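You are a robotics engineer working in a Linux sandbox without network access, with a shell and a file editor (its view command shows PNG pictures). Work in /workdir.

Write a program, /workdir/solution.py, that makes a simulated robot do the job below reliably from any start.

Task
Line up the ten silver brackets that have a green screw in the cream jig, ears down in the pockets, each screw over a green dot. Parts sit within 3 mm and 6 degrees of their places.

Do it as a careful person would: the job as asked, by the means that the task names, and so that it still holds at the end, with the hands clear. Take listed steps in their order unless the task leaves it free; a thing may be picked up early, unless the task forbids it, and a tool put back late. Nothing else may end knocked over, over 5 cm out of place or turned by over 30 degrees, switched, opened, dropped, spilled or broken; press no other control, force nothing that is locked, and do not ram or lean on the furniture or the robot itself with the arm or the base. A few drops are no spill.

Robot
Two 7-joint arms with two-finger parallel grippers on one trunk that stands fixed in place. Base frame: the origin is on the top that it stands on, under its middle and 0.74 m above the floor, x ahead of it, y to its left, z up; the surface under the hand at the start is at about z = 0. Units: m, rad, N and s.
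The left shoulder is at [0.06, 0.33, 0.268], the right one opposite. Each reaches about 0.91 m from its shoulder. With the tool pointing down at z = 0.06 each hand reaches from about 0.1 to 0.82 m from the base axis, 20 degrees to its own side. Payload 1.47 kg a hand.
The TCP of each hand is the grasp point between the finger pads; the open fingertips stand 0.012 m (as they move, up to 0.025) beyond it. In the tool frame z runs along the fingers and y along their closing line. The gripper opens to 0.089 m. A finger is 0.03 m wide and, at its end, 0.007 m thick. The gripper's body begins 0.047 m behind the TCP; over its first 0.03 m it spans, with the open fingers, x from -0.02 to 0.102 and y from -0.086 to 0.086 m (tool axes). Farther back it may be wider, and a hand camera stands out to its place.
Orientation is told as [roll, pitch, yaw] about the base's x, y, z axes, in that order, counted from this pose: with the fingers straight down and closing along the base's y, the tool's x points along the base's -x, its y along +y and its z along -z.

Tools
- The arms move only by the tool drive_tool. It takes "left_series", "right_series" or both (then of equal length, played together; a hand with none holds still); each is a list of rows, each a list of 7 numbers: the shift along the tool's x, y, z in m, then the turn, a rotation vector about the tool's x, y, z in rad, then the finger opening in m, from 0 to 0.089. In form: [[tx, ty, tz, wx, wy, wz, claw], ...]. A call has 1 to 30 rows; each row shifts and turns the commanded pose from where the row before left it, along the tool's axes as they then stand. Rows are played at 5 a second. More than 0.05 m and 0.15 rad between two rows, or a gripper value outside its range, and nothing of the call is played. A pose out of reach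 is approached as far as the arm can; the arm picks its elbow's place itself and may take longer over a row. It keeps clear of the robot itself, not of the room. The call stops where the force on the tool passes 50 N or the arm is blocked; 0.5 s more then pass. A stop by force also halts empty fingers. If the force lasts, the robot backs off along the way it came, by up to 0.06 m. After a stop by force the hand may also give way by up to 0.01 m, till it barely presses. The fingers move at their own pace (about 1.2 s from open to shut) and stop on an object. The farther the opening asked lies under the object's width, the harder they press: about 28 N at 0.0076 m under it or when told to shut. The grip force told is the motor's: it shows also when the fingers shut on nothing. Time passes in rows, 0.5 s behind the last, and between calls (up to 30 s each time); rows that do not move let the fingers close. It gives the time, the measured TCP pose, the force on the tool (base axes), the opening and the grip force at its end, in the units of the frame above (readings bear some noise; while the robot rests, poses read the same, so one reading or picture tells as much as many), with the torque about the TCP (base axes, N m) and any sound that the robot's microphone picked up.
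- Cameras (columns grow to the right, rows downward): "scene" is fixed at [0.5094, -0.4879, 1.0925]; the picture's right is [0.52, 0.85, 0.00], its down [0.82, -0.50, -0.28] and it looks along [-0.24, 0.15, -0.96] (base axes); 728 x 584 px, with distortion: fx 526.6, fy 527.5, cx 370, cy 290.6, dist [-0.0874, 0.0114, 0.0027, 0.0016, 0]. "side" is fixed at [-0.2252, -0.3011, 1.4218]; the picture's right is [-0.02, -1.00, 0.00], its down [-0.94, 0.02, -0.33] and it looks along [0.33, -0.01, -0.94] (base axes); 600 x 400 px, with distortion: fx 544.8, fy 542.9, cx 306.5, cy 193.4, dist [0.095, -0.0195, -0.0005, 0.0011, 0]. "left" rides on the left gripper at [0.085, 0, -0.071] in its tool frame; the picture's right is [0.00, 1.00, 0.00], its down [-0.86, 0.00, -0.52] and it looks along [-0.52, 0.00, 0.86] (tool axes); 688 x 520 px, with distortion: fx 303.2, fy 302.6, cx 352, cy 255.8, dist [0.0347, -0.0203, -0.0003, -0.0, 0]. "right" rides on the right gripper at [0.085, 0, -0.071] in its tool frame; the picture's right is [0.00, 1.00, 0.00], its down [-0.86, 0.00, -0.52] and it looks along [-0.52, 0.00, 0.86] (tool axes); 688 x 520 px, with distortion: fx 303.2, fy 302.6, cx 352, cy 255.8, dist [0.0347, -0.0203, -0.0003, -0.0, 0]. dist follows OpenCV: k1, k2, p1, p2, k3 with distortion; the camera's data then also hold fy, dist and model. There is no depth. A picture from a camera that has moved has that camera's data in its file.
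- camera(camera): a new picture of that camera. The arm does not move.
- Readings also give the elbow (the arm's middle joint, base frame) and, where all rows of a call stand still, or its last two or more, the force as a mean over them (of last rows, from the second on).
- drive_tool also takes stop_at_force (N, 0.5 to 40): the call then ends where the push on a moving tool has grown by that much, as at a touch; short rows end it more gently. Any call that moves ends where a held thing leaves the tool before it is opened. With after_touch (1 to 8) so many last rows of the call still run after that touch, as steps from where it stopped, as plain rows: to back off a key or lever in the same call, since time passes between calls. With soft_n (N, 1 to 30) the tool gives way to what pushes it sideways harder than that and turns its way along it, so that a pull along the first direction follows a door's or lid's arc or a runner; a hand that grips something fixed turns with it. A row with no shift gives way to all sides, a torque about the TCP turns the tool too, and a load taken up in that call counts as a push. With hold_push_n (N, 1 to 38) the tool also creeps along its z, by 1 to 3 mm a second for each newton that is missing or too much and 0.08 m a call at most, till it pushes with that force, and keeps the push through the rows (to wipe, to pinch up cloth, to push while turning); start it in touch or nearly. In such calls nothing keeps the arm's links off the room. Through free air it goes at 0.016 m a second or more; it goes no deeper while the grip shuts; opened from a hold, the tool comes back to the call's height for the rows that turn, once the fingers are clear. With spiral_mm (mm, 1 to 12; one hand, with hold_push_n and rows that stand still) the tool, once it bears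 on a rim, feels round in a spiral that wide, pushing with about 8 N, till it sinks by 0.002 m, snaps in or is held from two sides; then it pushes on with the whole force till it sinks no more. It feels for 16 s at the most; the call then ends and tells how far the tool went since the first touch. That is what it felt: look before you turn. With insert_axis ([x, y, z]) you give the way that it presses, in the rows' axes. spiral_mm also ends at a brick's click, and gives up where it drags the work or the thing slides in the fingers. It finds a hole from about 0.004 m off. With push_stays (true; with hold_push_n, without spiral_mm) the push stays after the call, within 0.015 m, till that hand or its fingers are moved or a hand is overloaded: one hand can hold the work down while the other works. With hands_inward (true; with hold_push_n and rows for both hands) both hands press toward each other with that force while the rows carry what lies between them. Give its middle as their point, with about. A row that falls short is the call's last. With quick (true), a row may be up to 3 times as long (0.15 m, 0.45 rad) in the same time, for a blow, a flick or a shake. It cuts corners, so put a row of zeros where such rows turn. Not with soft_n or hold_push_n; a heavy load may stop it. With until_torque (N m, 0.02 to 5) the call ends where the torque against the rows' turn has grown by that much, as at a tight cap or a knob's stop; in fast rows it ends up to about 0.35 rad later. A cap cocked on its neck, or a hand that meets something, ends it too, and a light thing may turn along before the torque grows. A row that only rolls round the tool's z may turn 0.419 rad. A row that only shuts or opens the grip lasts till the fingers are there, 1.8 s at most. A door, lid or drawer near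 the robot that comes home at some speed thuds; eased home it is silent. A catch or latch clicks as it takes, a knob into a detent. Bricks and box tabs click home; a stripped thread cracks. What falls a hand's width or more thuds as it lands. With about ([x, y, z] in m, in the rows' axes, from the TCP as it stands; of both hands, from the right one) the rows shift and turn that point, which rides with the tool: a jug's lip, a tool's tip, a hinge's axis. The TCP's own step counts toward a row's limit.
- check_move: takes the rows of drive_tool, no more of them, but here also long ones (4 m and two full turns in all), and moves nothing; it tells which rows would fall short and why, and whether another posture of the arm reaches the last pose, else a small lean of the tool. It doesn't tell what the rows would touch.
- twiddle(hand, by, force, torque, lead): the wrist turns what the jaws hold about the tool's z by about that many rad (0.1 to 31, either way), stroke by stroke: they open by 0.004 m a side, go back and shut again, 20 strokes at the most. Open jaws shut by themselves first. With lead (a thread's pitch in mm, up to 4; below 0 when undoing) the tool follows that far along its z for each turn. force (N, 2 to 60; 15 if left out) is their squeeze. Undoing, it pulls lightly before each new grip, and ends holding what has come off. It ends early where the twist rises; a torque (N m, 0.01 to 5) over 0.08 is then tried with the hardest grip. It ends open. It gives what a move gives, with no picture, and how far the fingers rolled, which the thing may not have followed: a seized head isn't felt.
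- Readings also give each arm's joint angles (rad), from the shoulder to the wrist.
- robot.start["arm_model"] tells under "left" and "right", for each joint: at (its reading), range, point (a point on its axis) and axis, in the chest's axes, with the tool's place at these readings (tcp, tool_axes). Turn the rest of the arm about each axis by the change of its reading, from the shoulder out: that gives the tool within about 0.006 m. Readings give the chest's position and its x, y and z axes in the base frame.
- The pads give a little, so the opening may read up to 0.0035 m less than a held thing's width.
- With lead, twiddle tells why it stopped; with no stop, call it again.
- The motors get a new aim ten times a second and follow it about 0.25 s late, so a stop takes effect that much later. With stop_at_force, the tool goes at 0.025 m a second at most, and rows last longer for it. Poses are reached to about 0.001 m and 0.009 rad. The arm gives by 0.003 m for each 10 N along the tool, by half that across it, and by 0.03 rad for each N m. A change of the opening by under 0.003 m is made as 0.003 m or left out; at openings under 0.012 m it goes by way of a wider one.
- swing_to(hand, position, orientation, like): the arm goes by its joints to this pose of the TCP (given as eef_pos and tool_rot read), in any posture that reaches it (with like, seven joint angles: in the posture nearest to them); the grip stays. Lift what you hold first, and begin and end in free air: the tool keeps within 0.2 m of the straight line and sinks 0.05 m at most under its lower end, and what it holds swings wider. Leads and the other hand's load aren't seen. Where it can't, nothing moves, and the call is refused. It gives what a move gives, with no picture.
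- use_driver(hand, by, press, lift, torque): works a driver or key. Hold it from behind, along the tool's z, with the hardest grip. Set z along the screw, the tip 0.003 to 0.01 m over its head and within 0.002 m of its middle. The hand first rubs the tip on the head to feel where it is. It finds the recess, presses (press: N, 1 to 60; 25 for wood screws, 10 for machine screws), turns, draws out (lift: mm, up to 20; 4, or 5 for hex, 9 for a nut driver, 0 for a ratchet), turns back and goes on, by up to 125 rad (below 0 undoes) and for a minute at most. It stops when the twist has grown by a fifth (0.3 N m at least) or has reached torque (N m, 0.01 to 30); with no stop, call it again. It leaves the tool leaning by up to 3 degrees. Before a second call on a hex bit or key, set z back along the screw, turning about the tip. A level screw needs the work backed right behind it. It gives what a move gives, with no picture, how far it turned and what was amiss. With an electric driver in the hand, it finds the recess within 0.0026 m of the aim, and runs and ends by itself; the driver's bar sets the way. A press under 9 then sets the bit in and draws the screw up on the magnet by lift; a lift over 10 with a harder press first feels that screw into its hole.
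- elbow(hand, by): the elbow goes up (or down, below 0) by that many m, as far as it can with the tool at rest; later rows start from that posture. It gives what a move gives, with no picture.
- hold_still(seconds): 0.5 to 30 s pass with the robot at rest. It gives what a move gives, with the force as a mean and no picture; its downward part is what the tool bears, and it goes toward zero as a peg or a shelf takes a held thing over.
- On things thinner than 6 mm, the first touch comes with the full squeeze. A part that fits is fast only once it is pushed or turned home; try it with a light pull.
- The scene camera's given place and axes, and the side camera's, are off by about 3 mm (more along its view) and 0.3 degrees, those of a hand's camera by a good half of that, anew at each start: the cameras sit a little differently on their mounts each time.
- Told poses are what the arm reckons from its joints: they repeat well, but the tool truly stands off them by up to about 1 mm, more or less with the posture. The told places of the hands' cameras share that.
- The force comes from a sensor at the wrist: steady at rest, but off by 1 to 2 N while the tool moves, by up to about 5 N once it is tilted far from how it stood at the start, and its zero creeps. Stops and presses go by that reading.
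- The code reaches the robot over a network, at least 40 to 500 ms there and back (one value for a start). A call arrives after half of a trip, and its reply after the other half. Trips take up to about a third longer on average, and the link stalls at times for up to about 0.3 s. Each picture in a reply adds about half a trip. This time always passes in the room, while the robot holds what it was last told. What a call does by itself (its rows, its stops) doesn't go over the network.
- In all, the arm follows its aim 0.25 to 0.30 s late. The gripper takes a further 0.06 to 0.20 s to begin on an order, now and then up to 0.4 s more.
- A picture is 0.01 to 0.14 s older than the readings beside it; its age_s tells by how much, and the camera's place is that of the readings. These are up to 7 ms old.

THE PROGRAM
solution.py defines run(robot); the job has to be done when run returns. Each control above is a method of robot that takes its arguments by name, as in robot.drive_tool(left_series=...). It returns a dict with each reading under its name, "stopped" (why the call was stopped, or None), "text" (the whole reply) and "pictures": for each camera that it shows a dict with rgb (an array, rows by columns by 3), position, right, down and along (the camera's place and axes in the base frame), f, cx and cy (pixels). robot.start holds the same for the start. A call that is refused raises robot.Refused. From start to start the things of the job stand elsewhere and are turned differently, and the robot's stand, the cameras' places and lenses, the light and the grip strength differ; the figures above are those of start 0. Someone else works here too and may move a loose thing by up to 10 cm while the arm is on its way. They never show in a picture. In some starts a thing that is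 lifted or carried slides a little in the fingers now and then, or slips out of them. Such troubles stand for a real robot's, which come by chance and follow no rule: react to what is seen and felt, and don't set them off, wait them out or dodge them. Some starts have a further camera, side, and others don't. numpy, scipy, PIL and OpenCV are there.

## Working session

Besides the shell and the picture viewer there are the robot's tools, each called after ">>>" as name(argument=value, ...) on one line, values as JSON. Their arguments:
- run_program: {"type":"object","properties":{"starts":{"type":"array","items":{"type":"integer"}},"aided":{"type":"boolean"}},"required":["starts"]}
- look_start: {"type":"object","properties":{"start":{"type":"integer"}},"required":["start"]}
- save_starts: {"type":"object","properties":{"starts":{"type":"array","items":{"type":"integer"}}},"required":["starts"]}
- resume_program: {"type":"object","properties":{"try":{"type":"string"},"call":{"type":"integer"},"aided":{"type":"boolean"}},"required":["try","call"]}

Start 0 reads:
time: 0.0
left_eef_pos: [0.5319, -0.0373, 0.2511]
left_tool_rot: [0.0, 0.0, 0.0]
left_ft_force: [0.0, 0.0, 0.0]
left_ft_torque: [0.0, 0.0, 0.0]
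left_width: 0.0888
left_grasp_force: 0.1
left_joint angles: [0.524, 0.442, 0.183, 1.395, -0.08, 1.312, -2.433]
left_elbow: [0.2042, 0.236, 0.5109]
right_eef_pos: [0.0689, -0.7307, 0.2894]
right_tool_rot: [-0.002, 0.0, 0.0]
right_ft_force: [0.0, 0.0, 0.0]
right_ft_torque: [0.0, 0.0, 0.0]
right_width: 0.0888
right_grasp_force: 0.0
right_joint angles: [-1.532, -0.264, -0.014, 2.138, -0.003, 1.265, 1.595]
right_elbow: [0.058, -0.3041, 0.565]
chest position: [-0.0, -0.0001, 0.2681]
chest axes: [[1.0, 0.0, 0.0], [0.0, 1.0, 0.0], [0.0, 0.0, 1.0]]
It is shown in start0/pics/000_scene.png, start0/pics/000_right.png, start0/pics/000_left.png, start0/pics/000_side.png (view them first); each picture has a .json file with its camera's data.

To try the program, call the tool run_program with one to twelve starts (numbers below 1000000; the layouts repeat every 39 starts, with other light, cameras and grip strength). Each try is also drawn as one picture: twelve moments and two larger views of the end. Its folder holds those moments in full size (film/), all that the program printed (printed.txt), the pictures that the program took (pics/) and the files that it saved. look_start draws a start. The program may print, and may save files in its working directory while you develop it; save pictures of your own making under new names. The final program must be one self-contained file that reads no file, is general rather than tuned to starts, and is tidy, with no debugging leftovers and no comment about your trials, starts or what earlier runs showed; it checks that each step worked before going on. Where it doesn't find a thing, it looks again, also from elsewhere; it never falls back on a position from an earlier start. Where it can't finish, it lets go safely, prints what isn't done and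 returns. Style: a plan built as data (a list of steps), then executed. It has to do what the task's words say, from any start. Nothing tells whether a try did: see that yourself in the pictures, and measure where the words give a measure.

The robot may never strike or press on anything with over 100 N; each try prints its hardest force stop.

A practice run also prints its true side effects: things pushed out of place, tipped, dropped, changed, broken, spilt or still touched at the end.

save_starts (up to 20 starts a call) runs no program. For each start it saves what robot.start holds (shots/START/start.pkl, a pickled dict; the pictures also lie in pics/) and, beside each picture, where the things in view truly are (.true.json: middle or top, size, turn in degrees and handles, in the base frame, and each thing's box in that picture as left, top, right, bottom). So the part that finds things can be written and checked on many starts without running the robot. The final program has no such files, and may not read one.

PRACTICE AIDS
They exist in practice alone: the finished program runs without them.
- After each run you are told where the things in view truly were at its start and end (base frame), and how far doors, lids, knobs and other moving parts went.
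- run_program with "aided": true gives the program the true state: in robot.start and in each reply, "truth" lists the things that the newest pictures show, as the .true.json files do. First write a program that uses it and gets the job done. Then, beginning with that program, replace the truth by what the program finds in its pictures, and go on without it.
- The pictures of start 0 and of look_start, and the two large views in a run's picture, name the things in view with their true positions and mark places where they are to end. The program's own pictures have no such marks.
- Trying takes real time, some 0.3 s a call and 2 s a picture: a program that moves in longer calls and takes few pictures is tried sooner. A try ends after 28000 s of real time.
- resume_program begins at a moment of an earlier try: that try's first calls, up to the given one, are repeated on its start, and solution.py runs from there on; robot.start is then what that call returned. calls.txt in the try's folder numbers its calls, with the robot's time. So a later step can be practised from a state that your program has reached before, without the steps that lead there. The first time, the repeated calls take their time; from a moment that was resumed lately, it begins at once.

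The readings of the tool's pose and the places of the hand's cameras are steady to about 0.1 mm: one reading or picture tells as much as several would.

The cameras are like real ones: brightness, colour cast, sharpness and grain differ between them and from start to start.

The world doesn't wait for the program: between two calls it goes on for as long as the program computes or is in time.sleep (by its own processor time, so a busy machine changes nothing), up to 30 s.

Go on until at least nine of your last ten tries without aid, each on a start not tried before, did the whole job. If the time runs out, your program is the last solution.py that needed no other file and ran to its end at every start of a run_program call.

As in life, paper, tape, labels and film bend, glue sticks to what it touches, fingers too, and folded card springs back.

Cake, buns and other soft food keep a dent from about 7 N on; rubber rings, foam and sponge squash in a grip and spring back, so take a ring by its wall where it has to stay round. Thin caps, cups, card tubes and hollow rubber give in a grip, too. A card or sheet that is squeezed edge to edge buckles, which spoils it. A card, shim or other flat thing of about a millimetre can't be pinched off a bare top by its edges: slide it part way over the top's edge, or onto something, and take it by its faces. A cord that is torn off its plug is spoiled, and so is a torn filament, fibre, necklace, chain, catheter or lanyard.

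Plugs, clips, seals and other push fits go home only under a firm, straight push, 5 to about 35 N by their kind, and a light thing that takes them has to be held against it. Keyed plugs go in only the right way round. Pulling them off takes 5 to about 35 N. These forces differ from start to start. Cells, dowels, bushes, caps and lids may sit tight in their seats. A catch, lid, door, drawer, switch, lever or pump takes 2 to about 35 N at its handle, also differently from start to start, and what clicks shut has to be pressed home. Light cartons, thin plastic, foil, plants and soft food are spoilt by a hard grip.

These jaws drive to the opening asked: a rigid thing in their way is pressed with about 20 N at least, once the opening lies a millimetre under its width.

```bash
cd /workdir; ls -laR . | head -50; cat start0/pics/*.json; nproc; python3 -c "import cv2, scipy, numpy; print(cv2.__version__, scipy.__version__, numpy.__version__)"
```

```text
.:
total 16
drwxr-xr-x  4 agent agent 4096 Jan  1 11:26 .
drwxr-xr-x 22 root  root  4096 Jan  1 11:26 ..
drwxr-xr-x  2 agent agent 4096 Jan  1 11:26 pics
drwxr-xr-x  3 agent agent 4096 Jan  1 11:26 start0

./pics:
total 8
drwxr-xr-x 2 agent agent 4096 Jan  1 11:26 .
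drwxr-xr-x 4 agent agent 4096 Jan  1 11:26 ..

./start0:
total 12
drwxr-xr-x 3 agent agent 4096 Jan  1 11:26 .
drwxr-xr-x 4 agent agent 4096 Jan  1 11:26 ..
drwxr-xr-x 2 agent agent 4096 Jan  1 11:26 pics

./start0/pics:
total 2012
drwxr-xr-x 2 agent agent   4096 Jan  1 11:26 .
drwxr-xr-x 3 agent agent   4096 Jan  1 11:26 ..
-rw-r--r-- 1 agent agent    273 Jan  1  1970 000_left.json
-rw-r--r-- 1 agent agent 523086 Jan  1  1970 000_left.png
-rw-r--r-- 1 agent agent    274 Jan  1  1970 000_right.json
-rw-r--r-- 1 agent agent 495862 Jan  1  1970 000_right.png
-rw-r--r-- 1 agent agent    275 Jan  1  1970 000_scene.json
-rw-r--r-- 1 agent agent 675876 Jan  1  1970 000_scene.png
-rw-r--r-- 1 agent agent    279 Jan  1  1970 000_side.json
-rw-r--r-- 1 agent agent 330706 Jan  1  1970 000_side.png
{"position": [0.4472, -0.037, 0.3218], "right": [-0.0003, 1.0, 0.0015], "down": [0.8564, -0.0006, 0.5163], "along": [0.5163, 0.0014, -0.8564], "f": 303.2, "cx": 352.0, "cy": 255.8, "fy": 302.6, "dist": [0.0347, -0.0203, -0.0003, -0.0, 0], "model": "radial", "age_s": 0.019}{"position": [-0.0155, -0.7315, 0.3603], "right": [-0.0012, 1.0, 0.0003], "down": [0.8561, 0.0008, 0.5169], "along": [0.5169, 0.0008, -0.8561], "f": 303.2, "cx": 352.0, "cy": 255.8, "fy": 302.6, "dist": [0.0347, -0.0203, -0.0003, -0.0, 0], "model": "radial", "age_s": 0.034}{"position": [0.5094, -0.4879, 1.0925], "right": [0.5198, 0.8543, 0.0], "down": [0.8196, -0.4987, -0.2822], "along": [-0.2411, 0.1467, -0.9593], "f": 526.6, "cx": 370.0, "cy": 290.6, "fy": 527.5, "dist": [-0.0874, 0.0114, 0.0027, 0.0016, 0], "model": "radial", "age_s": 0.06}{"position": [-0.2252, -0.3011, 1.4218], "right": [-0.0221, -0.9998, 0.0], "down": [-0.9426, 0.0208, -0.3333], "along": [0.3332, -0.0074, -0.9428], "f": 544.8, "cx": 306.5, "cy": 193.4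, "fy": 542.9, "dist": [0.095, -0.0195, -0.0005, 0.0011, 0], "model": "radial", "age_s": 0.061}2
4.12.0 1.16.1 2.3.5
```

View /workdir/start0/pics/000_scene.png

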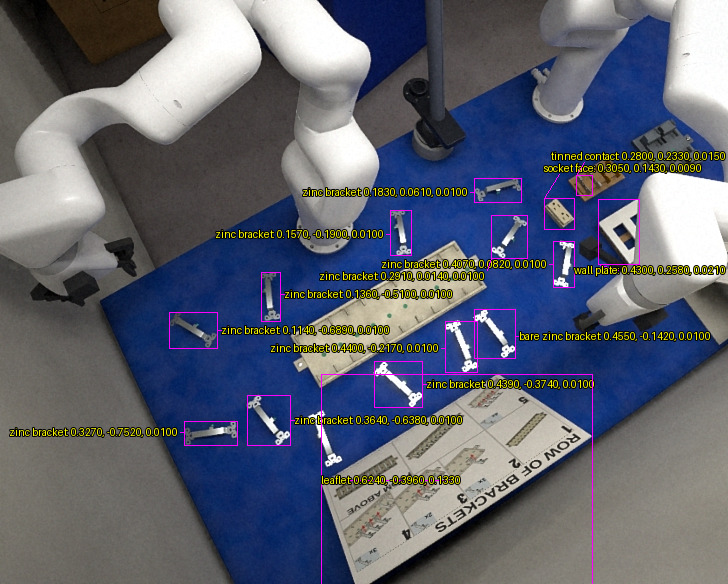

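View /workdir/start0/pics/000_left.png

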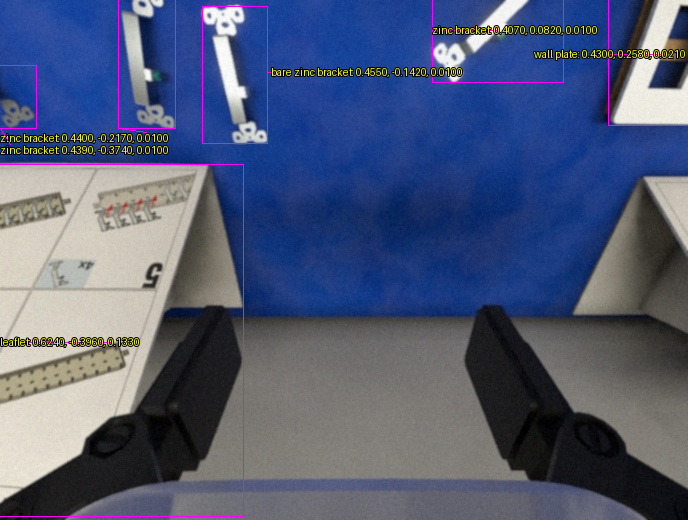

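View /workdir/start0/pics/000_right.png

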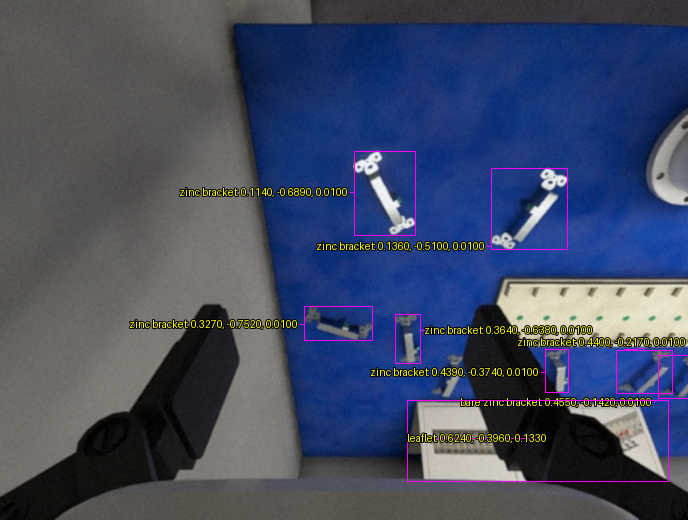

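View /workdir/start0/pics/000_side.png

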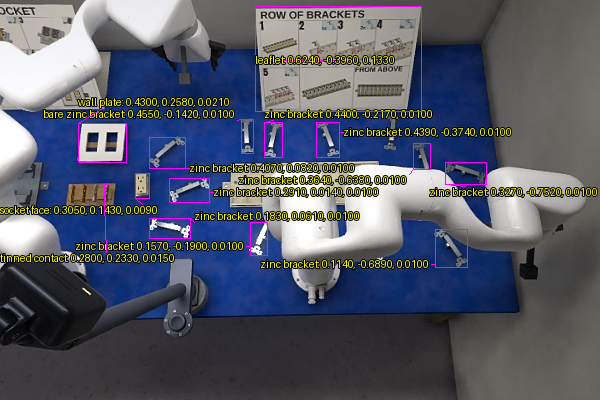

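>>> save_starts(starts=[0,1,2,3,4,5,6,7,8,9,10,11,12,13,14,15,16,17,18,19])

```text
shots/0: start.pkl, pics/000_scene.true.json, pics/000_right.true.json, pics/000_left.true.json, pics/000_side.true.json
shots/1: start.pkl, pics/000_scene.true.json, pics/000_right.true.json, pics/000_left.true.json, pics/000_side.true.json
shots/2: start.pkl, pics/000_scene.true.json, pics/000_right.true.json, pics/000_left.true.json, pics/000_side.true.json
shots/3: start.pkl, pics/000_scene.true.json, pics/000_right.true.json, pics/000_left.true.json, pics/000_side.true.json
shots/4: start.pkl, pics/000_scene.true.json, pics/000_right.true.json, pics/000_left.true.json, pics/000_side.true.json
shots/5: start.pkl, pics/000_scene.true.json, pics/000_right.true.json, pics/000_left.true.json, pics/000_side.true.json
shots/6: start.pkl, pics/000_scene.true.json, pics/000_right.true.json, pics/000_left.true.json, pics/000_side.true.json
shots/7: start.pkl, pics/000_scene.true.json, pics/000_right.true.json, pics/000_left.true.json, pics/000_side.true.json
shots/8: start.pkl, pics/000_scene.true.json, pics/000_right.true.json, pics/000_left.true.json, pics/000_side.true.json
shots/9: start.pkl, pics/000_scene.true.json, pics/000_right.true.json, pics/000_left.true.json, pics/000_side.true.json
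shots/10: start.pkl, pics/000_scene.true.json, pics/000_right.true.json, pics/000_left.true.json, pics/000_side.true.json
shots/11: start.pkl, pics/000_scene.true.json, pics/000_right.true.json, pics/000_left.true.json, pics/000_side.true.json
shots/12: start.pkl, pics/000_scene.true.json, pics/000_right.true.json, pics/000_left.true.json, pics/000_side.true.json
shots/13: start.pkl, pics/000_scene.true.json, pics/000_right.true.json, pics/000_left.true.json, pics/000_side.true.json
shots/14: start.pkl, pics/000_scene.true.json, pics/000_right.true.json, pics/000_left.true.json, pics/000_side.true.json
shots/15: start.pkl, pics/000_scene.true.json, pics/000_right.true.json, pics/000_left.true.json, pics/000_side.true.json
shots/16: start.pkl, pics/000_scene.true.json, pics/000_right.true.json, pics/000_left.true.json, pics/000_side.true.json
shots/17: start.pkl, pics/000_scene.true.json, pics/000_right.true.json, pics/000_left.true.json, pics/000_side.true.json
shots/18: start.pkl, pics/000_scene.true.json, pics/000_right.true.json, pics/000_left.true.json, pics/000_side.true.json
shots/19: start.pkl, pics/000_scene.true.json, pics/000_right.true.json, pics/000_left.true.json, pics/000_side.true.json
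```

```bash
cd /workdir; ls -R shots/0; cat shots/0/pics/000_scene.true.json; echo; python3 -c "
import pickle
s=pickle.load(open('shots/0/start.pkl','rb'))
for k,v in s.items():
    if k=='pictures':
        for c,p in v.items():
            print(c,{a:(b if a!='rgb' else b.shape) for a,b in p.items()})
    else: print(k,repr(v))
"
```

```text
shots/0:
pics
start.pkl

shots/0/pics:
000_left.json
000_left.png
000_left.true.json
000_right.json
000_right.png
000_right.true.json
000_scene.json
000_scene.png
000_scene.true.json
000_side.json
000_side.png
000_side.true.json
{"time_s": 0.0, "things": [{"name": "zinc bracket", "centre": [0.157, -0.19, 0.01], "size": [0.106, 0.033, 0.02], "yaw": 157.0, "tilt": 0, "foot_top_z": [0.0, 0.021], "box": [390, 210, 411, 255]}, {"name": "zinc bracket", "centre": [0.183, 0.061, 0.01], "size": [0.106, 0.033, 0.02], "yaw": -104.0, "tilt": 0, "foot_top_z": [0.0, 0.021], "box": [474, 178, 521, 202]}, {"name": "zinc bracket", "centre": [0.407, 0.082, 0.01], "size": [0.106, 0.033, 0.02], "yaw": -46.0, "tilt": 0, "foot_top_z": [0.0, 0.021], "box": [553, 241, 574, 287]}, {"name": "zinc bracket", "centre": [0.291, 0.014, 0.01], "size": [0.106, 0.033, 0.02], "yaw": -67.0, "tilt": 0, "foot_top_z": [0.0, 0.021], "box": [491, 215, 527, 258]}, {"name": "zinc bracket", "centre": [0.44, -0.217, 0.01], "size": [0.106, 0.033, 0.02], "yaw": -11.0, "tilt": 0, "foot_top_z": [0.0, 0.021], "box": [445, 321, 477, 372]}, {"name": "zinc bracket", "centre": [0.439, -0.374, 0.01], "size": [0.106, 0.033, 0.02], "yaw": 17.0, "tilt": 0, "foot_top_z": [0.0, 0.021], "box": [374, 361, 422, 407]}, {"name": "zinc bracket", "centre": [0.364, -0.638, 0.01], "size": [0.106, 0.033, 0.02], "yaw": 10.0, "tilt": 0, "foot_top_z": [0.0, 0.021], "box": [247, 395, 290, 445]}, {"name":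 "zinc bracket", "centre": [0.327, -0.752, 0.01], "size": [0.106, 0.033, 0.02], "yaw": 68.0, "tilt": 0, "foot_top_z": [0.0, 0.021], "box": [184, 421, 237, 445]}, {"name": "zinc bracket", "centre": [0.114, -0.689, 0.01], "size": [0.106, 0.033, 0.02], "yaw": 30.0, "tilt": 0, "foot_top_z": [0.0, 0.021], "box": [169, 312, 217, 348]}, {"name": "zinc bracket", "centre": [0.136, -0.51, 0.01], "size": [0.106, 0.033, 0.02], "yaw": 157.0, "tilt": 0, "foot_top_z": [0.0, 0.021], "box": [261, 272, 280, 321]}, {"name": "bare zinc bracket", "centre": [0.455, -0.142, 0.01], "size": [0.106, 0.033, 0.02], "yaw": 3.0, "tilt": 0, "foot_top_z": [0.0, 0.021], "box": [474, 309, 515, 358]}, {"name": "socket face", "centre": [0.305, 0.143, 0.009], "size": [0.063, 0.034, 0.018], "yaw": 5.0, "tilt": 0, "foot_top_z": [0.0, 0.019], "box": [544, 198, 574, 229]}, {"name": "wall plate", "centre": [0.43, 0.258, 0.021], "size": [0.12, 0.116, 0.006], "yaw": -90.0, "tilt": 0, "foot_top_z": [0.018, 0.024], "box": [598, 199, 639, 264]}, {"name": "leaflet", "centre": [0.624, -0.396, 0.133], "size": [0.42, 0.193, 0.265], "yaw": -90.0, "tilt": 0, "foot_top_z": [0.0, 0.265], "box": [321, 374, 592, 591]}, {"name": "tinned contact", "centre": [0.28, 0.233, 0.015], "size": [0.048, 0.004, 0.018], "yaw": 0.0, "tilt": 0, "foot_top_z": [0.006, 0.024], "box": [576, 175, 592, 195]}]}
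stopped None
text 'time: 0.0\nleft_eef_pos: [0.5319, -0.0373, 0.2511]\nleft_tool_rot: [0.0, 0.0, 0.0]\nleft_ft_force: [0.0, 0.0, 0.0]\nleft_ft_torque: [0.0, 0.0, 0.0]\nleft_width: 0.0888\nleft_grasp_force: 0.1\nleft_joint angles: [0.524, 0.442, 0.183, 1.395, -0.08, 1.312, -2.433]\nleft_elbow: [0.2042, 0.236, 0.5109]\nright_eef_pos: [0.0689, -0.7307, 0.2894]\nright_tool_rot: [-0.002, 0.0, 0.0]\nright_ft_force: [0.0, 0.0, 0.0]\nright_ft_torque: [0.0, 0.0, 0.0]\nright_width: 0.0888\nright_grasp_force: 0.0\nright_joint angles: [-1.532, -0.264, -0.014, 2.138, -0.003, 1.265, 1.595]\nright_elbow: [0.058, -0.3041, 0.565]\nchest position: [-0.0, -0.0001, 0.2681]\nchest axes: [[1.0, 0.0, 0.0], [0.0, 1.0, 0.0], [0.0, 0.0, 1.0]]'
time 0.0
left_eef_pos [0.5319, -0.0373, 0.2511]
left_tool_rot [0.0, 0.0, 0.0]
left_ft_force [0.0, 0.0, 0.0]
left_ft_torque [0.0, 0.0, 0.0]
left_width 0.0888
left_grasp_force 0.1
left_joint angles [0.524, 0.442, 0.183, 1.395, -0.08, 1.312, -2.433]
left_elbow [0.2042, 0.236, 0.5109]
right_eef_pos [0.0689, -0.7307, 0.2894]
right_tool_rot [-0.002, 0.0, 0.0]
right_ft_force [0.0, 0.0, 0.0]
right_ft_torque [0.0, 0.0, 0.0]
right_width 0.0888
right_grasp_force 0.0
right_joint angles [-1.532, -0.264, -0.014, 2.138, -0.003, 1.265, 1.595]
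right_elbow [0.058, -0.3041, 0.565]
chest position [-0.0, -0.0001, 0.2681]
chest axes [[1.0, 0.0, 0.0], [0.0, 1.0, 0.0], [0.0, 0.0, 1.0]]
scene {'position': array([ 0.5094, -0.4879,  1.0925]), 'right': array([0.5198, 0.8543, 0.    ]), 'down': array([ 0.8196, -0.4987, -0.2822]), 'along': array([-0.2411,  0.1467, -0.9593]), 'f': 526.6, 'cx': 370.0, 'cy': 290.6, 'fy': 527.5, 'dist': array([-0.0874,  0.0114,  0.0027,  0.0016,  0.    ]), 'model': 'radial', 'age_s': 0.06, 'rgb': (584, 728, 3)}
right {'position': array([-0.0155, -0.7315,  0.3603]), 'right': array([-1.2e-03,  1.0e+00,  3.0e-04]), 'down': array([8.561e-01, 8.000e-04, 5.169e-01]), 'along': array([ 5.169e-01,  8.000e-04, -8.561e-01]), 'f': 303.2, 'cx': 352.0, 'cy': 255.8, 'fy': 302.6, 'dist': array([ 0.0347, -0.0203, -0.0003, -0.    ,  0.    ]), 'model': 'radial', 'age_s': 0.034, 'rgb': (520, 688, 3)}
left {'position': array([ 0.4472, -0.037 ,  0.3218]), 'right': array([-3.0e-04,  1.0e+00,  1.5e-03]), 'down': array([ 8.564e-01, -6.000e-04,  5.163e-01]), 'along': array([ 0.5163,  0.0014, -0.8564]), 'f': 303.2, 'cx': 352.0, 'cy': 255.8, 'fy': 302.6, 'dist': array([ 0.0347, -0.0203, -0.0003, -0.    ,  0.    ]), 'model': 'radial', 'age_s': 0.019, 'rgb': (520, 688, 3)}
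side {'position': array([-0.2252, -0.3011,  1.4218]), 'right': array([-0.0221, -0.9998,  0.    ]), 'down': array([-0.9426,  0.0208, -0.3333]), 'along': array([ 0.3332, -0.0074, -0.9428]), 'f': 544.8, 'cx': 306.5, 'cy': 193.4, 'fy': 542.9, 'dist': array([ 0.095 , -0.0195, -0.0005,  0.0011,  0.    ]), 'model': 'radial', 'age_s': 0.061, 'rgb': (400, 600, 3)}
arm_model {'left': {'at': [0.52308, 0.44157, 0.18291, 1.39522, -0.08029, 1.31214, -2.43212], 'range': [[-3.05433, 3.05433], [-2.02458, 2.05949], [-3.05433, 3.05433], [-0.05236, 3.15905], [-3.05433, 3.05433], [-1.65806, 3.10669], [-3.05433, 3.05433]], 'point': [[0.06, 0.33, 0.0], [0.06, 0.33, 0.0], [0.1685, 0.2675, 0.2649], [0.2041, 0.2359, 0.2429], [0.4744, 0.012, 0.23], [0.4744, 0.012, 0.23], [0.532, -0.0375, 0.1329]], 'axis': [[0.0, 0.0, -1.0], [0.4996, 0.8663, 0.0], [-0.3702, 0.2135, -0.9041], [0.6337, 0.7696, -0.0777], [-0.7335, 0.6298, 0.2558], [0.6514, 0.7587, -0.0001], [0.0001, 0.0001, 1.0]], 'slides': [False, False, False, False, False, False, False], 'tcp': [0.532, -0.0375, -0.0168], 'tool_axes': [[-1.0, 0.0, 0.0001], [0.0, 1.0, -0.0001], [-0.0001, -0.0001, -1.0]]}, 'right': {'at': [-1.5324, -0.26354, -0.01449, 2.1382, -0.00332, 1.26571, 1.59541], 'range': [[-3.05433, 3.05433], [-2.02458, 2.05949], [-3.05433, 3.05433], [-0.05236, 3.15905], [-3.05433, 3.05433], [-1.65806, 3.10669], [-3.05433, 3.05433]], 'point': [[0.06, -0.33, 0.0], [0.06, -0.33, 0.0], [0.0571, -0.2537, 0.2829], [0.0583, -0.3044, 0.2966], [0.0669, -0.6543, 0.2681], [0.0669, -0.6543, 0.2681], [0.0689, -0.7304, 0.1712]], 'axis': [[0.0, 0.0, 1.0], [0.9993, 0.0384, 0.0], [-0.01, 0.2603, 0.9655], [0.9997, 0.0245, 0.0038], [0.0245, -0.9539, -0.2992], [0.9997, 0.0255, 0.0006], [0.0007, -0.0013, -1.0]], 'slides': [False, False, False, False, False, False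, False], 'tcp': [0.069, -0.7306, 0.0214], 'tool_axes': [[-1.0, -0.0009, -0.0007], [-0.0009, 1.0, -0.0013], [0.0007, -0.0013, -1.0]]}}
```

>>> save_starts(starts=[20,21,22,23,24,25,26,27,28,29,30,31,32,33,34,35,36,37,38])

```text
shots/20: start.pkl, pics/000_scene.true.json, pics/000_right.true.json, pics/000_left.true.json, pics/000_side.true.json
shots/21: start.pkl, pics/000_scene.true.json, pics/000_right.true.json, pics/000_left.true.json, pics/000_side.true.json
shots/22: start.pkl, pics/000_scene.true.json, pics/000_right.true.json, pics/000_left.true.json, pics/000_side.true.json
shots/23: start.pkl, pics/000_scene.true.json, pics/000_right.true.json, pics/000_left.true.json, pics/000_side.true.json
shots/24: start.pkl, pics/000_scene.true.json, pics/000_right.true.json, pics/000_left.true.json, pics/000_side.true.json
shots/25: start.pkl, pics/000_scene.true.json, pics/000_right.true.json, pics/000_left.true.json, pics/000_side.true.json
shots/26: start.pkl, pics/000_scene.true.json, pics/000_right.true.json, pics/000_left.true.json, pics/000_side.true.json
shots/27: start.pkl, pics/000_scene.true.json, pics/000_right.true.json, pics/000_left.true.json, pics/000_side.true.json
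shots/28: start.pkl, pics/000_scene.true.json, pics/000_right.true.json, pics/000_left.true.json, pics/000_side.true.json
shots/29: start.pkl, pics/000_scene.true.json, pics/000_right.true.json, pics/000_left.true.json, pics/000_side.true.json
shots/30: start.pkl, pics/000_scene.true.json, pics/000_right.true.json, pics/000_left.true.json, pics/000_side.true.json
shots/31: start.pkl, pics/000_scene.true.json, pics/000_right.true.json, pics/000_left.true.json, pics/000_side.true.json
shots/32: start.pkl, pics/000_scene.true.json, pics/000_right.true.json, pics/000_left.true.json, pics/000_side.true.json
shots/33: start.pkl, pics/000_scene.true.json, pics/000_right.true.json, pics/000_left.true.json, pics/000_side.true.json
shots/34: start.pkl, pics/000_scene.true.json, pics/000_right.true.json, pics/000_left.true.json, pics/000_side.true.json
shots/35: start.pkl, pics/000_scene.true.json, pics/000_right.true.json, pics/000_left.true.json, pics/000_side.true.json
shots/36: start.pkl, pics/000_scene.true.json, pics/000_right.true.json, pics/000_left.true.json, pics/000_side.true.json
shots/37: start.pkl, pics/000_scene.true.json, pics/000_right.true.json, pics/000_left.true.json, pics/000_side.true.json
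shots/38: start.pkl, pics/000_scene.true.json, pics/000_right.true.json, pics/000_left.true.json, pics/000_side.true.json
```

```bash
cd /workdir; cat > lay.py <<'E'
import pickle,json,glob,numpy as np
for s in range(39):
    st=pickle.load(open(f'shots/{s}/start.pkl','rb'))
    th={}
    for f in glob.glob(f'shots/{s}/pics/*.true.json'):
        for t in json.load(open(f))['things']:
            th[(t['name'],tuple(t['centre']))]=t
    names={}
    for (n,c) in th: names[n]=names.get(n,0)+1
    print(s,list(st['pictures']),st['left_eef_pos'],st['right_eef_pos'],st['chest position'],names)
    if s<6:
        for t in th.values(): print('    ',t['name'],t['centre'],t['size'],t['yaw'],t['tilt'],t['foot_top_z'])
E
python3 lay.py
```

```text
0 ['scene', 'right', 'left', 'side'] [0.5319, -0.0373, 0.2511] [0.0689, -0.7307, 0.2894] [-0.0, -0.0001, 0.2681] {'zinc bracket': 10, 'bare zinc bracket': 1, 'socket face': 1, 'wall plate': 1, 'leaflet': 1, 'tinned contact': 1}
     zinc bracket [0.157, -0.19, 0.01] [0.106, 0.033, 0.02] 157.0 0 [0.0, 0.021]
     zinc bracket [0.183, 0.061, 0.01] [0.106, 0.033, 0.02] -104.0 0 [0.0, 0.021]
     zinc bracket [0.407, 0.082, 0.01] [0.106, 0.033, 0.02] -46.0 0 [0.0, 0.021]
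     zinc bracket [0.291, 0.014, 0.01] [0.106, 0.033, 0.02] -67.0 0 [0.0, 0.021]
     zinc bracket [0.44, -0.217, 0.01] [0.106, 0.033, 0.02] -11.0 0 [0.0, 0.021]
     zinc bracket [0.439, -0.374, 0.01] [0.106, 0.033, 0.02] 17.0 0 [0.0, 0.021]
     zinc bracket [0.364, -0.638, 0.01] [0.106, 0.033, 0.02] 10.0 0 [0.0, 0.021]
     zinc bracket [0.327, -0.752, 0.01] [0.106, 0.033, 0.02] 68.0 0 [0.0, 0.021]
     zinc bracket [0.114, -0.689, 0.01] [0.106, 0.033, 0.02] 30.0 0 [0.0, 0.021]
     zinc bracket [0.136, -0.51, 0.01] [0.106, 0.033, 0.02] 157.0 0 [0.0, 0.021]
     bare zinc bracket [0.455, -0.142, 0.01] [0.106, 0.033, 0.02] 3.0 0 [0.0, 0.021]
     socket face [0.305, 0.143, 0.009] [0.063, 0.034, 0.018] 5.0 0 [0.0, 0.019]
     wall plate [0.43, 0.258, 0.021] [0.12, 0.116, 0.006] -90.0 0 [0.018, 0.024]
     leaflet [0.624, -0.396, 0.133] [0.42, 0.193, 0.265] -90.0 0 [0.0, 0.265]
     tinned contact [0.28, 0.233, 0.015] [0.048, 0.004, 0.018] 0.0 0 [0.006, 0.024]
1 ['scene', 'right', 'left', 'side'] [0.4085, 0.4042, 0.2823] [0.4629, -0.0, 0.2751] [0.0, 0.0, 0.2679] {'zinc bracket': 10, 'leaflet': 1, 'socket face': 1, 'wall plate': 1, 'bare zinc bracket': 1, 'tinned contact': 2}
     zinc bracket [0.285, 0.332, 0.01] [0.106, 0.033, 0.02] 87.0 0 [0.0, 0.021]
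     zinc bracket [0.136, 0.069, 0.01] [0.106, 0.033, 0.02] -171.0 0 [0.0, 0.021]
     zinc bracket [0.474, 0.414, 0.01] [0.106, 0.033, 0.02] -11.0 0 [0.0, 0.021]
     zinc bracket [0.463, 0.265, 0.01] [0.106, 0.033, 0.02] 15.0 0 [0.0, 0.021]
     zinc bracket [0.113, 0.177, 0.01] [0.106, 0.033, 0.02] 70.0 0 [0.0, 0.021]
     zinc bracket [0.449, 0.027, 0.01] [0.106, 0.033, 0.02] -35.0 0 [0.0, 0.021]
     zinc bracket [0.44, -0.142, 0.01] [0.106, 0.033, 0.02] -118.0 0 [0.0, 0.021]
     zinc bracket [0.482, -0.355, 0.01] [0.106, 0.033, 0.02] -80.0 0 [0.0, 0.021]
     zinc bracket [0.108, -0.177, 0.01] [0.106, 0.033, 0.02] -92.0 0 [0.0, 0.021]
     zinc bracket [0.387, -0.39, 0.01] [0.106, 0.033, 0.02] -138.0 0 [0.0, 0.021]
     leaflet [0.647, 0.021, 0.133] [0.42, 0.193, 0.265] -90.0 0 [0.0, 0.265]
     socket face [0.305, 0.443, 0.009] [0.063, 0.034, 0.018] 5.0 0 [0.0, 0.019]
     wall plate [0.43, 0.558, 0.021] [0.12, 0.116, 0.006] -90.0 0 [0.018, 0.024]
     bare zinc bracket [0.455, 0.158, 0.01] [0.106, 0.033, 0.02] 3.0 0 [0.0, 0.021]
     tinned contact [0.28, 0.533, 0.015] [0.048, 0.004, 0.018] 0.0 0 [0.006, 0.024]
     tinned contact [0.28, 0.563, 0.015] [0.048, 0.004, 0.018] 0.0 0 [0.006, 0.024]
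2 ['scene', 'right', 'left', 'side'] [0.3813, 0.0888, 0.3083] [0.3818, -0.2605, 0.2902] [0.0001, -0.0001, 0.268] {'zinc bracket': 10, 'bare zinc bracket': 2, 'leaflet': 1, 'socket face': 1}
     zinc bracket [0.524, 0.319, 0.01] [0.106, 0.033, 0.02] -177.0 0 [0.0, 0.021]
     zinc bracket [0.26, 0.259, 0.01] [0.106, 0.033, 0.02] -148.0 0 [0.0, 0.021]
     zinc bracket [0.082, -0.04, 0.01] [0.106, 0.033, 0.02] 84.0 0 [0.0, 0.021]
     zinc bracket [0.56, 0.189, 0.01] [0.106, 0.033, 0.02] 67.0 0 [0.0, 0.021]
     zinc bracket [0.439, 0.18, 0.01] [0.106, 0.033, 0.02] 153.0 0 [0.0, 0.021]
     zinc bracket [0.469, -0.114, 0.01] [0.106, 0.033, 0.02] 57.0 0 [0.0, 0.021]
     zinc bracket [0.441, -0.261, 0.01] [0.106, 0.033, 0.02] 88.0 0 [0.0, 0.021]
     zinc bracket [0.449, -0.51, 0.01] [0.106, 0.033, 0.02] -146.0 0 [0.0, 0.021]
     zinc bracket [0.345, -0.411, 0.01] [0.106, 0.033, 0.02] 71.0 0 [0.0, 0.021]
     zinc bracket [0.245, -0.409, 0.01] [0.106, 0.033, 0.02] -49.0 0 [0.0, 0.021]
     bare zinc bracket [0.455, -0.357, 0.01] [0.106, 0.033, 0.02] 171.0 0 [0.0, 0.021]
     bare zinc bracket [0.455, 0.058, 0.01] [0.106, 0.033, 0.02] 3.0 0 [0.0, 0.021]
     leaflet [0.639, -0.107, 0.133] [0.42, 0.193, 0.265] -90.0 0 [0.0, 0.265]
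     socket face [0.305, 0.343, 0.009] [0.063, 0.034, 0.018] 5.0 0 [0.0, 0.019]
3 ['scene', 'right', 'left', 'side'] [0.3723, 0.1218, 0.3374] [0.4171, -0.2999, 0.2856] [0.0001, -0.0001, 0.268] {'zinc bracket': 10, 'bare zinc bracket': 2, 'leaflet': 1, 'socket face': 1}
     zinc bracket [0.328, 0.23, 0.01] [0.106, 0.033, 0.02] 89.0 0 [0.0, 0.021]
     zinc bracket [0.561, 0.154, 0.01] [0.106, 0.033, 0.02] -180.0 0 [0.0, 0.021]
     zinc bracket [0.491, 0.291, 0.01] [0.106, 0.033, 0.02] -141.0 0 [0.0, 0.021]
     zinc bracket [0.039, 0.123, 0.01] [0.106, 0.033, 0.02] -119.0 0 [0.0, 0.021]
     zinc bracket [0.425, -0.05, 0.01] [0.106, 0.033, 0.02] -82.0 0 [0.0, 0.021]
     zinc bracket [0.435, -0.176, 0.01] [0.106, 0.033, 0.02] -35.0 0 [0.0, 0.021]
     zinc bracket [0.42, -0.283, 0.01] [0.106, 0.033, 0.02] -14.0 0 [0.0, 0.021]
     zinc bracket [0.363, -0.485, 0.01] [0.106, 0.033, 0.02] -16.0 0 [0.0, 0.021]
     zinc bracket [0.554, -0.489, 0.01] [0.106, 0.033, 0.02] -37.0 0 [0.0, 0.021]
     zinc bracket [0.218, -0.379, 0.01] [0.106, 0.033, 0.02] 37.0 0 [0.0, 0.021]
     bare zinc bracket [0.455, -0.357, 0.01] [0.106, 0.033, 0.02] 171.0 0 [0.0, 0.021]
     leaflet [0.625, -0.118, 0.133] [0.42, 0.193, 0.265] -91.0 0 [0.0, 0.265]
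     bare zinc bracket [0.455, 0.058, 0.01] [0.106, 0.033, 0.02] 3.0 0 [0.0, 0.021]
     socket face [0.305, 0.343, 0.009] [0.063, 0.034, 0.018] 5.0 0 [0.0, 0.019]
4 ['scene', 'right', 'left', 'side'] [0.3886, 0.0503, 0.2981] [0.488, -0.3569, 0.2781] [0.0001, -0.0001, 0.2681] {'zinc bracket': 10, 'bare zinc bracket': 2, 'leaflet': 1, 'socket face': 1}
     zinc bracket [0.167, 0.151, 0.01] [0.106, 0.033, 0.02] -180.0 0 [0.0, 0.021]
     zinc bracket [0.33, 0.22, 0.01] [0.106, 0.033, 0.02] -70.0 0 [0.0, 0.021]
     zinc bracket [0.438, 0.243, 0.01] [0.106, 0.033, 0.02] -161.0 0 [0.0, 0.021]
     zinc bracket [0.128, -0.068, 0.01] [0.106, 0.033, 0.02] 101.0 0 [0.0, 0.021]
     zinc bracket [0.45, -0.122, 0.01] [0.106, 0.033, 0.02] -106.0 0 [0.0, 0.021]
     zinc bracket [0.603, -0.453, 0.01] [0.106, 0.033, 0.02] 129.0 0 [0.0, 0.021]
     zinc bracket [0.334, -0.434, 0.01] [0.106, 0.033, 0.02] -47.0 0 [0.0, 0.021]
     zinc bracket [0.14, -0.441, 0.01] [0.106, 0.033, 0.02] -108.0 0 [0.0, 0.021]
     zinc bracket [0.471, -0.447, 0.01] [0.106, 0.033, 0.02] 176.0 0 [0.0, 0.021]
     zinc bracket [0.167, -0.235, 0.01] [0.106, 0.033, 0.02] 170.0 0 [0.0, 0.021]
     bare zinc bracket [0.455, -0.357, 0.01] [0.106, 0.033, 0.02] 171.0 0 [0.0, 0.021]
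     bare zinc bracket [0.455, 0.058, 0.01] [0.106, 0.033, 0.02] 3.0 0 [0.0, 0.021]
     leaflet [0.639, -0.107, 0.133] [0.42, 0.193, 0.265] -90.0 0 [0.0, 0.265]
     socket face [0.305, 0.343, 0.009] [0.063, 0.034, 0.018] 5.0 0 [0.0, 0.019]
5 ['scene', 'right', 'left', 'side'] [0.4882, 0.0927, 0.3007] [0.4725, -0.293, 0.2543] [-0.0, 0.0, 0.2679] {'zinc bracket': 10, 'bare zinc bracket': 2, 'leaflet': 1, 'socket face': 1}
     zinc bracket [0.154, 0.069, 0.01] [0.106, 0.033, 0.02] 83.0 0 [0.0, 0.021]
     zinc bracket [0.432, 0.266, 0.01] [0.106, 0.033, 0.02] -167.0 0 [0.0, 0.021]
     zinc bracket [0.551, 0.292, 0.01] [0.106, 0.033, 0.02] -100.0 0 [0.0, 0.021]
     zinc bracket [0.503, 0.171, 0.01] [0.106, 0.033, 0.02] 174.0 0 [0.0, 0.021]
     zinc bracket [0.238, 0.233, 0.01] [0.106, 0.033, 0.02] 71.0 0 [0.0, 0.021]
     zinc bracket [0.456, -0.119, 0.01] [0.106, 0.033, 0.02] 155.0 0 [0.0, 0.021]
     zinc bracket [0.473, -0.524, 0.01] [0.106, 0.033, 0.02] -11.0 0 [0.0, 0.021]
     zinc bracket [0.364, -0.446, 0.01] [0.106, 0.033, 0.02] -4.0 0 [0.0, 0.021]
     zinc bracket [0.21, -0.461, 0.01] [0.106, 0.033, 0.02] 128.0 0 [0.0, 0.021]
     zinc bracket [0.088, -0.151, 0.01] [0.106, 0.033, 0.02] 35.0 0 [0.0, 0.021]
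     bare zinc bracket [0.455, -0.357, 0.01] [0.106, 0.033, 0.02] 171.0 0 [0.0, 0.021]
     bare zinc bracket [0.455, 0.058, 0.01] [0.106, 0.033, 0.02] 3.0 0 [0.0, 0.021]
     leaflet [0.639, -0.101, 0.133] [0.42, 0.193, 0.265] -88.0 0 [0.0, 0.265]
     socket face [0.305, 0.343, 0.009] [0.063, 0.034, 0.018] 5.0 0 [0.0, 0.019]
6 ['scene', 'right', 'left', 'side'] [0.4945, -0.048, 0.2677] [0.0686, -0.7305, 0.3352] [0.0, -0.0001, 0.2681] {'zinc bracket': 10, 'bare zinc bracket': 1, 'wall plate': 1, 'socket face': 1, 'leaflet': 1, 'tinned contact': 2}
7 ['scene', 'right', 'left', 'side'] [0.4607, -0.0438, 0.2174] [0.3444, -0.4719, 0.3483] [0.0, -0.0003, 0.2681] {'zinc bracket': 10, 'bare zinc bracket': 2, 'leaflet': 1, 'socket face': 1, 'wall plate': 1, 'tinned contact': 1}
8 ['scene', 'right', 'left', 'side'] [0.4541, 0.091, 0.2666] [0.3716, -0.2757, 0.3106] [-0.0001, 0.0, 0.268] {'zinc bracket': 10, 'bare zinc bracket': 2, 'leaflet': 1, 'socket face': 1, 'wall plate': 1}
9 ['scene', 'right', 'left', 'side'] [0.4426, 0.1338, 0.2758] [0.3811, -0.2627, 0.3058] [0.0002, 0.0001, 0.2679] {'zinc bracket': 10, 'bare zinc bracket': 2, 'leaflet': 1, 'socket face': 1}
10 ['scene', 'right', 'left', 'side'] [0.3806, 0.0889, 0.3313] [0.4243, -0.1835, 0.2538] [-0.0, 0.0001, 0.2682] {'zinc bracket': 10, 'leaflet': 1, 'bare zinc bracket': 2}
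11 ['scene', 'right', 'left', 'side'] [0.3788, 0.2658, 0.3475] [0.4765, -0.1133, 0.2625] [-0.0, 0.0001, 0.2679] {'zinc bracket': 10, 'leaflet': 1, 'bare zinc bracket': 2, 'socket face': 1, 'tinned contact': 1, 'wall plate': 1}
12 ['scene', 'right', 'left', 'side'] [0.3869, 0.2539, 0.2863] [0.3811, -0.0867, 0.2924] [0.0001, -0.0001, 0.2678] {'zinc bracket': 10, 'bare zinc bracket': 2, 'socket face': 1, 'leaflet': 1, 'tinned contact': 1, 'wall plate': 1}
13 ['scene', 'right', 'left', 'side'] [0.4916, 0.0368, 0.2171] [0.3655, -0.2836, 0.3424] [0.0, 0.0, 0.2679] {'zinc bracket': 10, 'bare zinc bracket': 2, 'leaflet': 1, 'socket face': 1}
14 ['scene', 'right', 'left', 'side'] [0.4399, 0.2802, 0.271] [0.4405, -0.1416, 0.2519] [0.0, -0.0001, 0.268] {'zinc bracket': 10, 'bare zinc bracket': 2, 'leaflet': 1, 'socket face': 1, 'wall plate': 1, 'tinned contact': 1}
15 ['scene', 'right', 'left', 'side'] [0.387, 0.0593, 0.3265] [0.387, -0.2541, 0.3477] [0.0002, 0.0001, 0.268] {'zinc bracket': 10, 'bare zinc bracket': 2, 'leaflet': 1}
16 ['scene', 'right', 'left', 'side'] [0.4619, -0.0321, 0.2597] [0.1862, -0.71, 0.3125] [-0.0001, 0.0, 0.2679] {'zinc bracket': 10, 'socket face': 1, 'wall plate': 1, 'bare zinc bracket': 1, 'tinned contact': 2, 'brass contact': 1}
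17 ['scene', 'right', 'left', 'side'] [0.4607, -0.0427, 0.2174] [0.069, -0.7304, 0.344] [-0.0001, 0.0001, 0.268] {'zinc bracket': 10, 'socket face': 1, 'wall plate': 1, 'bare zinc bracket': 1, 'tinned contact': 2, 'brass contact': 1}
18 ['scene', 'right', 'left', 'side'] [0.4287, 0.1743, 0.251] [0.395, -0.241, 0.3372] [0.0002, -0.0, 0.2677] {'zinc bracket': 10, 'bare zinc bracket': 2, 'leaflet': 1, 'socket face': 1, 'wall plate': 1, 'tinned contact': 1}
19 ['scene', 'right', 'left', 'side'] [0.3487, 0.1774, 0.3416] [0.44, -0.1428, 0.2588] [-0.0001, -0.0001, 0.268] {'zinc bracket': 10, 'bare zinc bracket': 2, 'leaflet': 1, 'socket face': 1}
20 ['scene', 'right', 'left', 'side'] [0.4363, 0.1551, 0.2779] [0.4226, -0.189, 0.2414] [-0.0003, 0.0001, 0.268] {'zinc bracket': 10, 'bare zinc bracket': 2, 'leaflet': 1, 'socket face': 1, 'wall plate': 1, 'tinned contact': 1}
21 ['scene', 'right', 'left', 'side'] [0.3683, 0.1328, 0.3123] [0.3359, -0.2016, 0.3449] [-0.0002, -0.0, 0.2677] {'zinc bracket': 10, 'bare zinc bracket': 2, 'leaflet': 1, 'socket face': 1}
22 ['scene', 'right', 'left', 'side'] [0.4519, 0.0998, 0.267] [0.4673, -0.3706, 0.2471] [-0.0002, -0.0, 0.2681] {'zinc bracket': 10, 'bare zinc bracket': 2, 'leaflet': 1, 'socket face': 1, 'wall plate': 1}
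23 ['scene', 'right', 'left', 'side'] [0.418, 0.1989, 0.2934] [0.3637, -0.1453, 0.3312] [0.0, 0.0001, 0.268] {'zinc bracket': 10, 'bare zinc bracket': 2, 'leaflet': 1, 'socket face': 1}
24 ['scene', 'right', 'left', 'side'] [0.3867, -0.0626, 0.3043] [0.0684, -0.7301, 0.281] [0.0, 0.0003, 0.2679] {'zinc bracket': 10, 'bare zinc bracket': 1, 'socket face': 1, 'leaflet': 1, 'tinned contact': 2, 'wall plate': 1}
25 ['scene', 'right', 'left', 'side'] [0.4157, 0.2041, 0.2978] [0.3783, -0.1011, 0.2907] [-0.0002, 0.0, 0.2681] {'zinc bracket': 10, 'bare zinc bracket': 2, 'leaflet': 1, 'socket face': 1, 'wall plate': 1}
26 ['scene', 'right', 'left', 'side'] [0.382, 0.0858, 0.3031] [0.3913, -0.2473, 0.2939] [0.0002, 0.0001, 0.268] {'zinc bracket': 10, 'bare zinc bracket': 2, 'leaflet': 1}
27 ['scene', 'right', 'left', 'side'] [0.4386, 0.1483, 0.2425] [0.42, -0.2753, 0.3129] [0.0, -0.0, 0.2681] {'zinc bracket': 10, 'bare zinc bracket': 2, 'leaflet': 1, 'socket face': 1, 'wall plate': 1, 'tinned contact': 1}
28 ['scene', 'right', 'left', 'side'] [0.5081, -0.0317, 0.25] [0.0687, -0.7306, 0.2545] [0.0001, 0.0001, 0.268] {'zinc bracket': 10, 'bare zinc bracket': 1, 'leaflet': 1, 'socket face': 1, 'wall plate': 1, 'tinned contact': 2}
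29 ['scene', 'right', 'left', 'side'] [0.4298, 0.1718, 0.2938] [0.4223, -0.1884, 0.2804] [0.0, -0.0001, 0.2681] {'zinc bracket': 10, 'bare zinc bracket': 2, 'leaflet': 1, 'socket face': 1}
30 ['scene', 'right', 'left', 'side'] [0.495, 0.0322, 0.3137] [0.4543, -0.4512, 0.2531] [-0.0, 0.0001, 0.2681] {'zinc bracket': 10, 'bare zinc bracket': 2, 'leaflet': 1}
31 ['scene', 'right', 'left', 'side'] [0.4384, 0.1465, 0.2781] [0.4292, -0.1734, 0.3048] [0.0001, -0.0001, 0.2681] {'zinc bracket': 10, 'leaflet': 1, 'bare zinc bracket': 2, 'socket face': 1, 'wall plate': 1, 'tinned contact': 1}
32 ['scene', 'right', 'left', 'side'] [0.3592, 0.1548, 0.3201] [0.4107, -0.2134, 0.265] [-0.0001, -0.0002, 0.2681] {'zinc bracket': 10, 'bare zinc bracket': 2, 'leaflet': 1, 'socket face': 1}
33 ['scene', 'right', 'left', 'side'] [0.463, -0.0035, 0.3421] [0.3498, -0.5371, 0.342] [0.0, -0.0, 0.268] {'zinc bracket': 10, 'bare zinc bracket': 2, 'leaflet': 1}
34 ['scene', 'right', 'left', 'side'] [0.4615, -0.0338, 0.2176] [0.0798, -0.6228, 0.2953] [0.0, -0.0, 0.268] {'zinc bracket': 10, 'bare zinc bracket': 1, 'leaflet': 1, 'socket face': 1, 'wall plate': 1}
35 ['scene', 'right', 'left', 'side'] [0.4108, 0.2133, 0.3271] [0.4392, -0.1464, 0.2605] [0.0001, -0.0001, 0.2678] {'zinc bracket': 10, 'leaflet': 1, 'bare zinc bracket': 2, 'socket face': 1, 'wall plate': 1}
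36 ['scene', 'right', 'left', 'side'] [0.5159, -0.0285, 0.2805] [0.3965, -0.5034, 0.3031] [0.0001, 0.0, 0.268] {'zinc bracket': 10, 'bare zinc bracket': 2, 'leaflet': 1}
37 ['scene', 'right', 'left', 'side'] [0.4581, -0.067, 0.2385] [0.0792, -0.623, 0.3128] [0.0001, -0.0001, 0.2679] {'zinc bracket': 10, 'bare zinc bracket': 1, 'leaflet': 1, 'socket face': 1}
38 ['scene', 'right', 'left', 'side'] [0.4138, 0.2073, 0.2462] [0.3735, -0.1171, 0.3339] [0.0, 0.0003, 0.2678] {'zinc bracket': 10, 'bare zinc bracket': 2, 'leaflet': 1, 'socket face': 1, 'wall plate': 1, 'tinned contact': 1}
```

```bash
cd /workdir; mkdir -p v; python3 -c "
import cv2,numpy as np
ims=[cv2.imread(f'shots/{s}/pics/000_scene.png') for s in range(1,7)]
cv2.imwrite('v/a.png',np.vstack([np.hstack(ims[:3]),np.hstack(ims[3:])]))
im=cv2.imread('shots/0/pics/000_scene.png')
cv2.imwrite('v/b.png',cv2.resize(im[160:584,150:620],None,fx=3,fy=3,interpolation=cv2.INTER_CUBIC))
"
```

```text
(no output)
```

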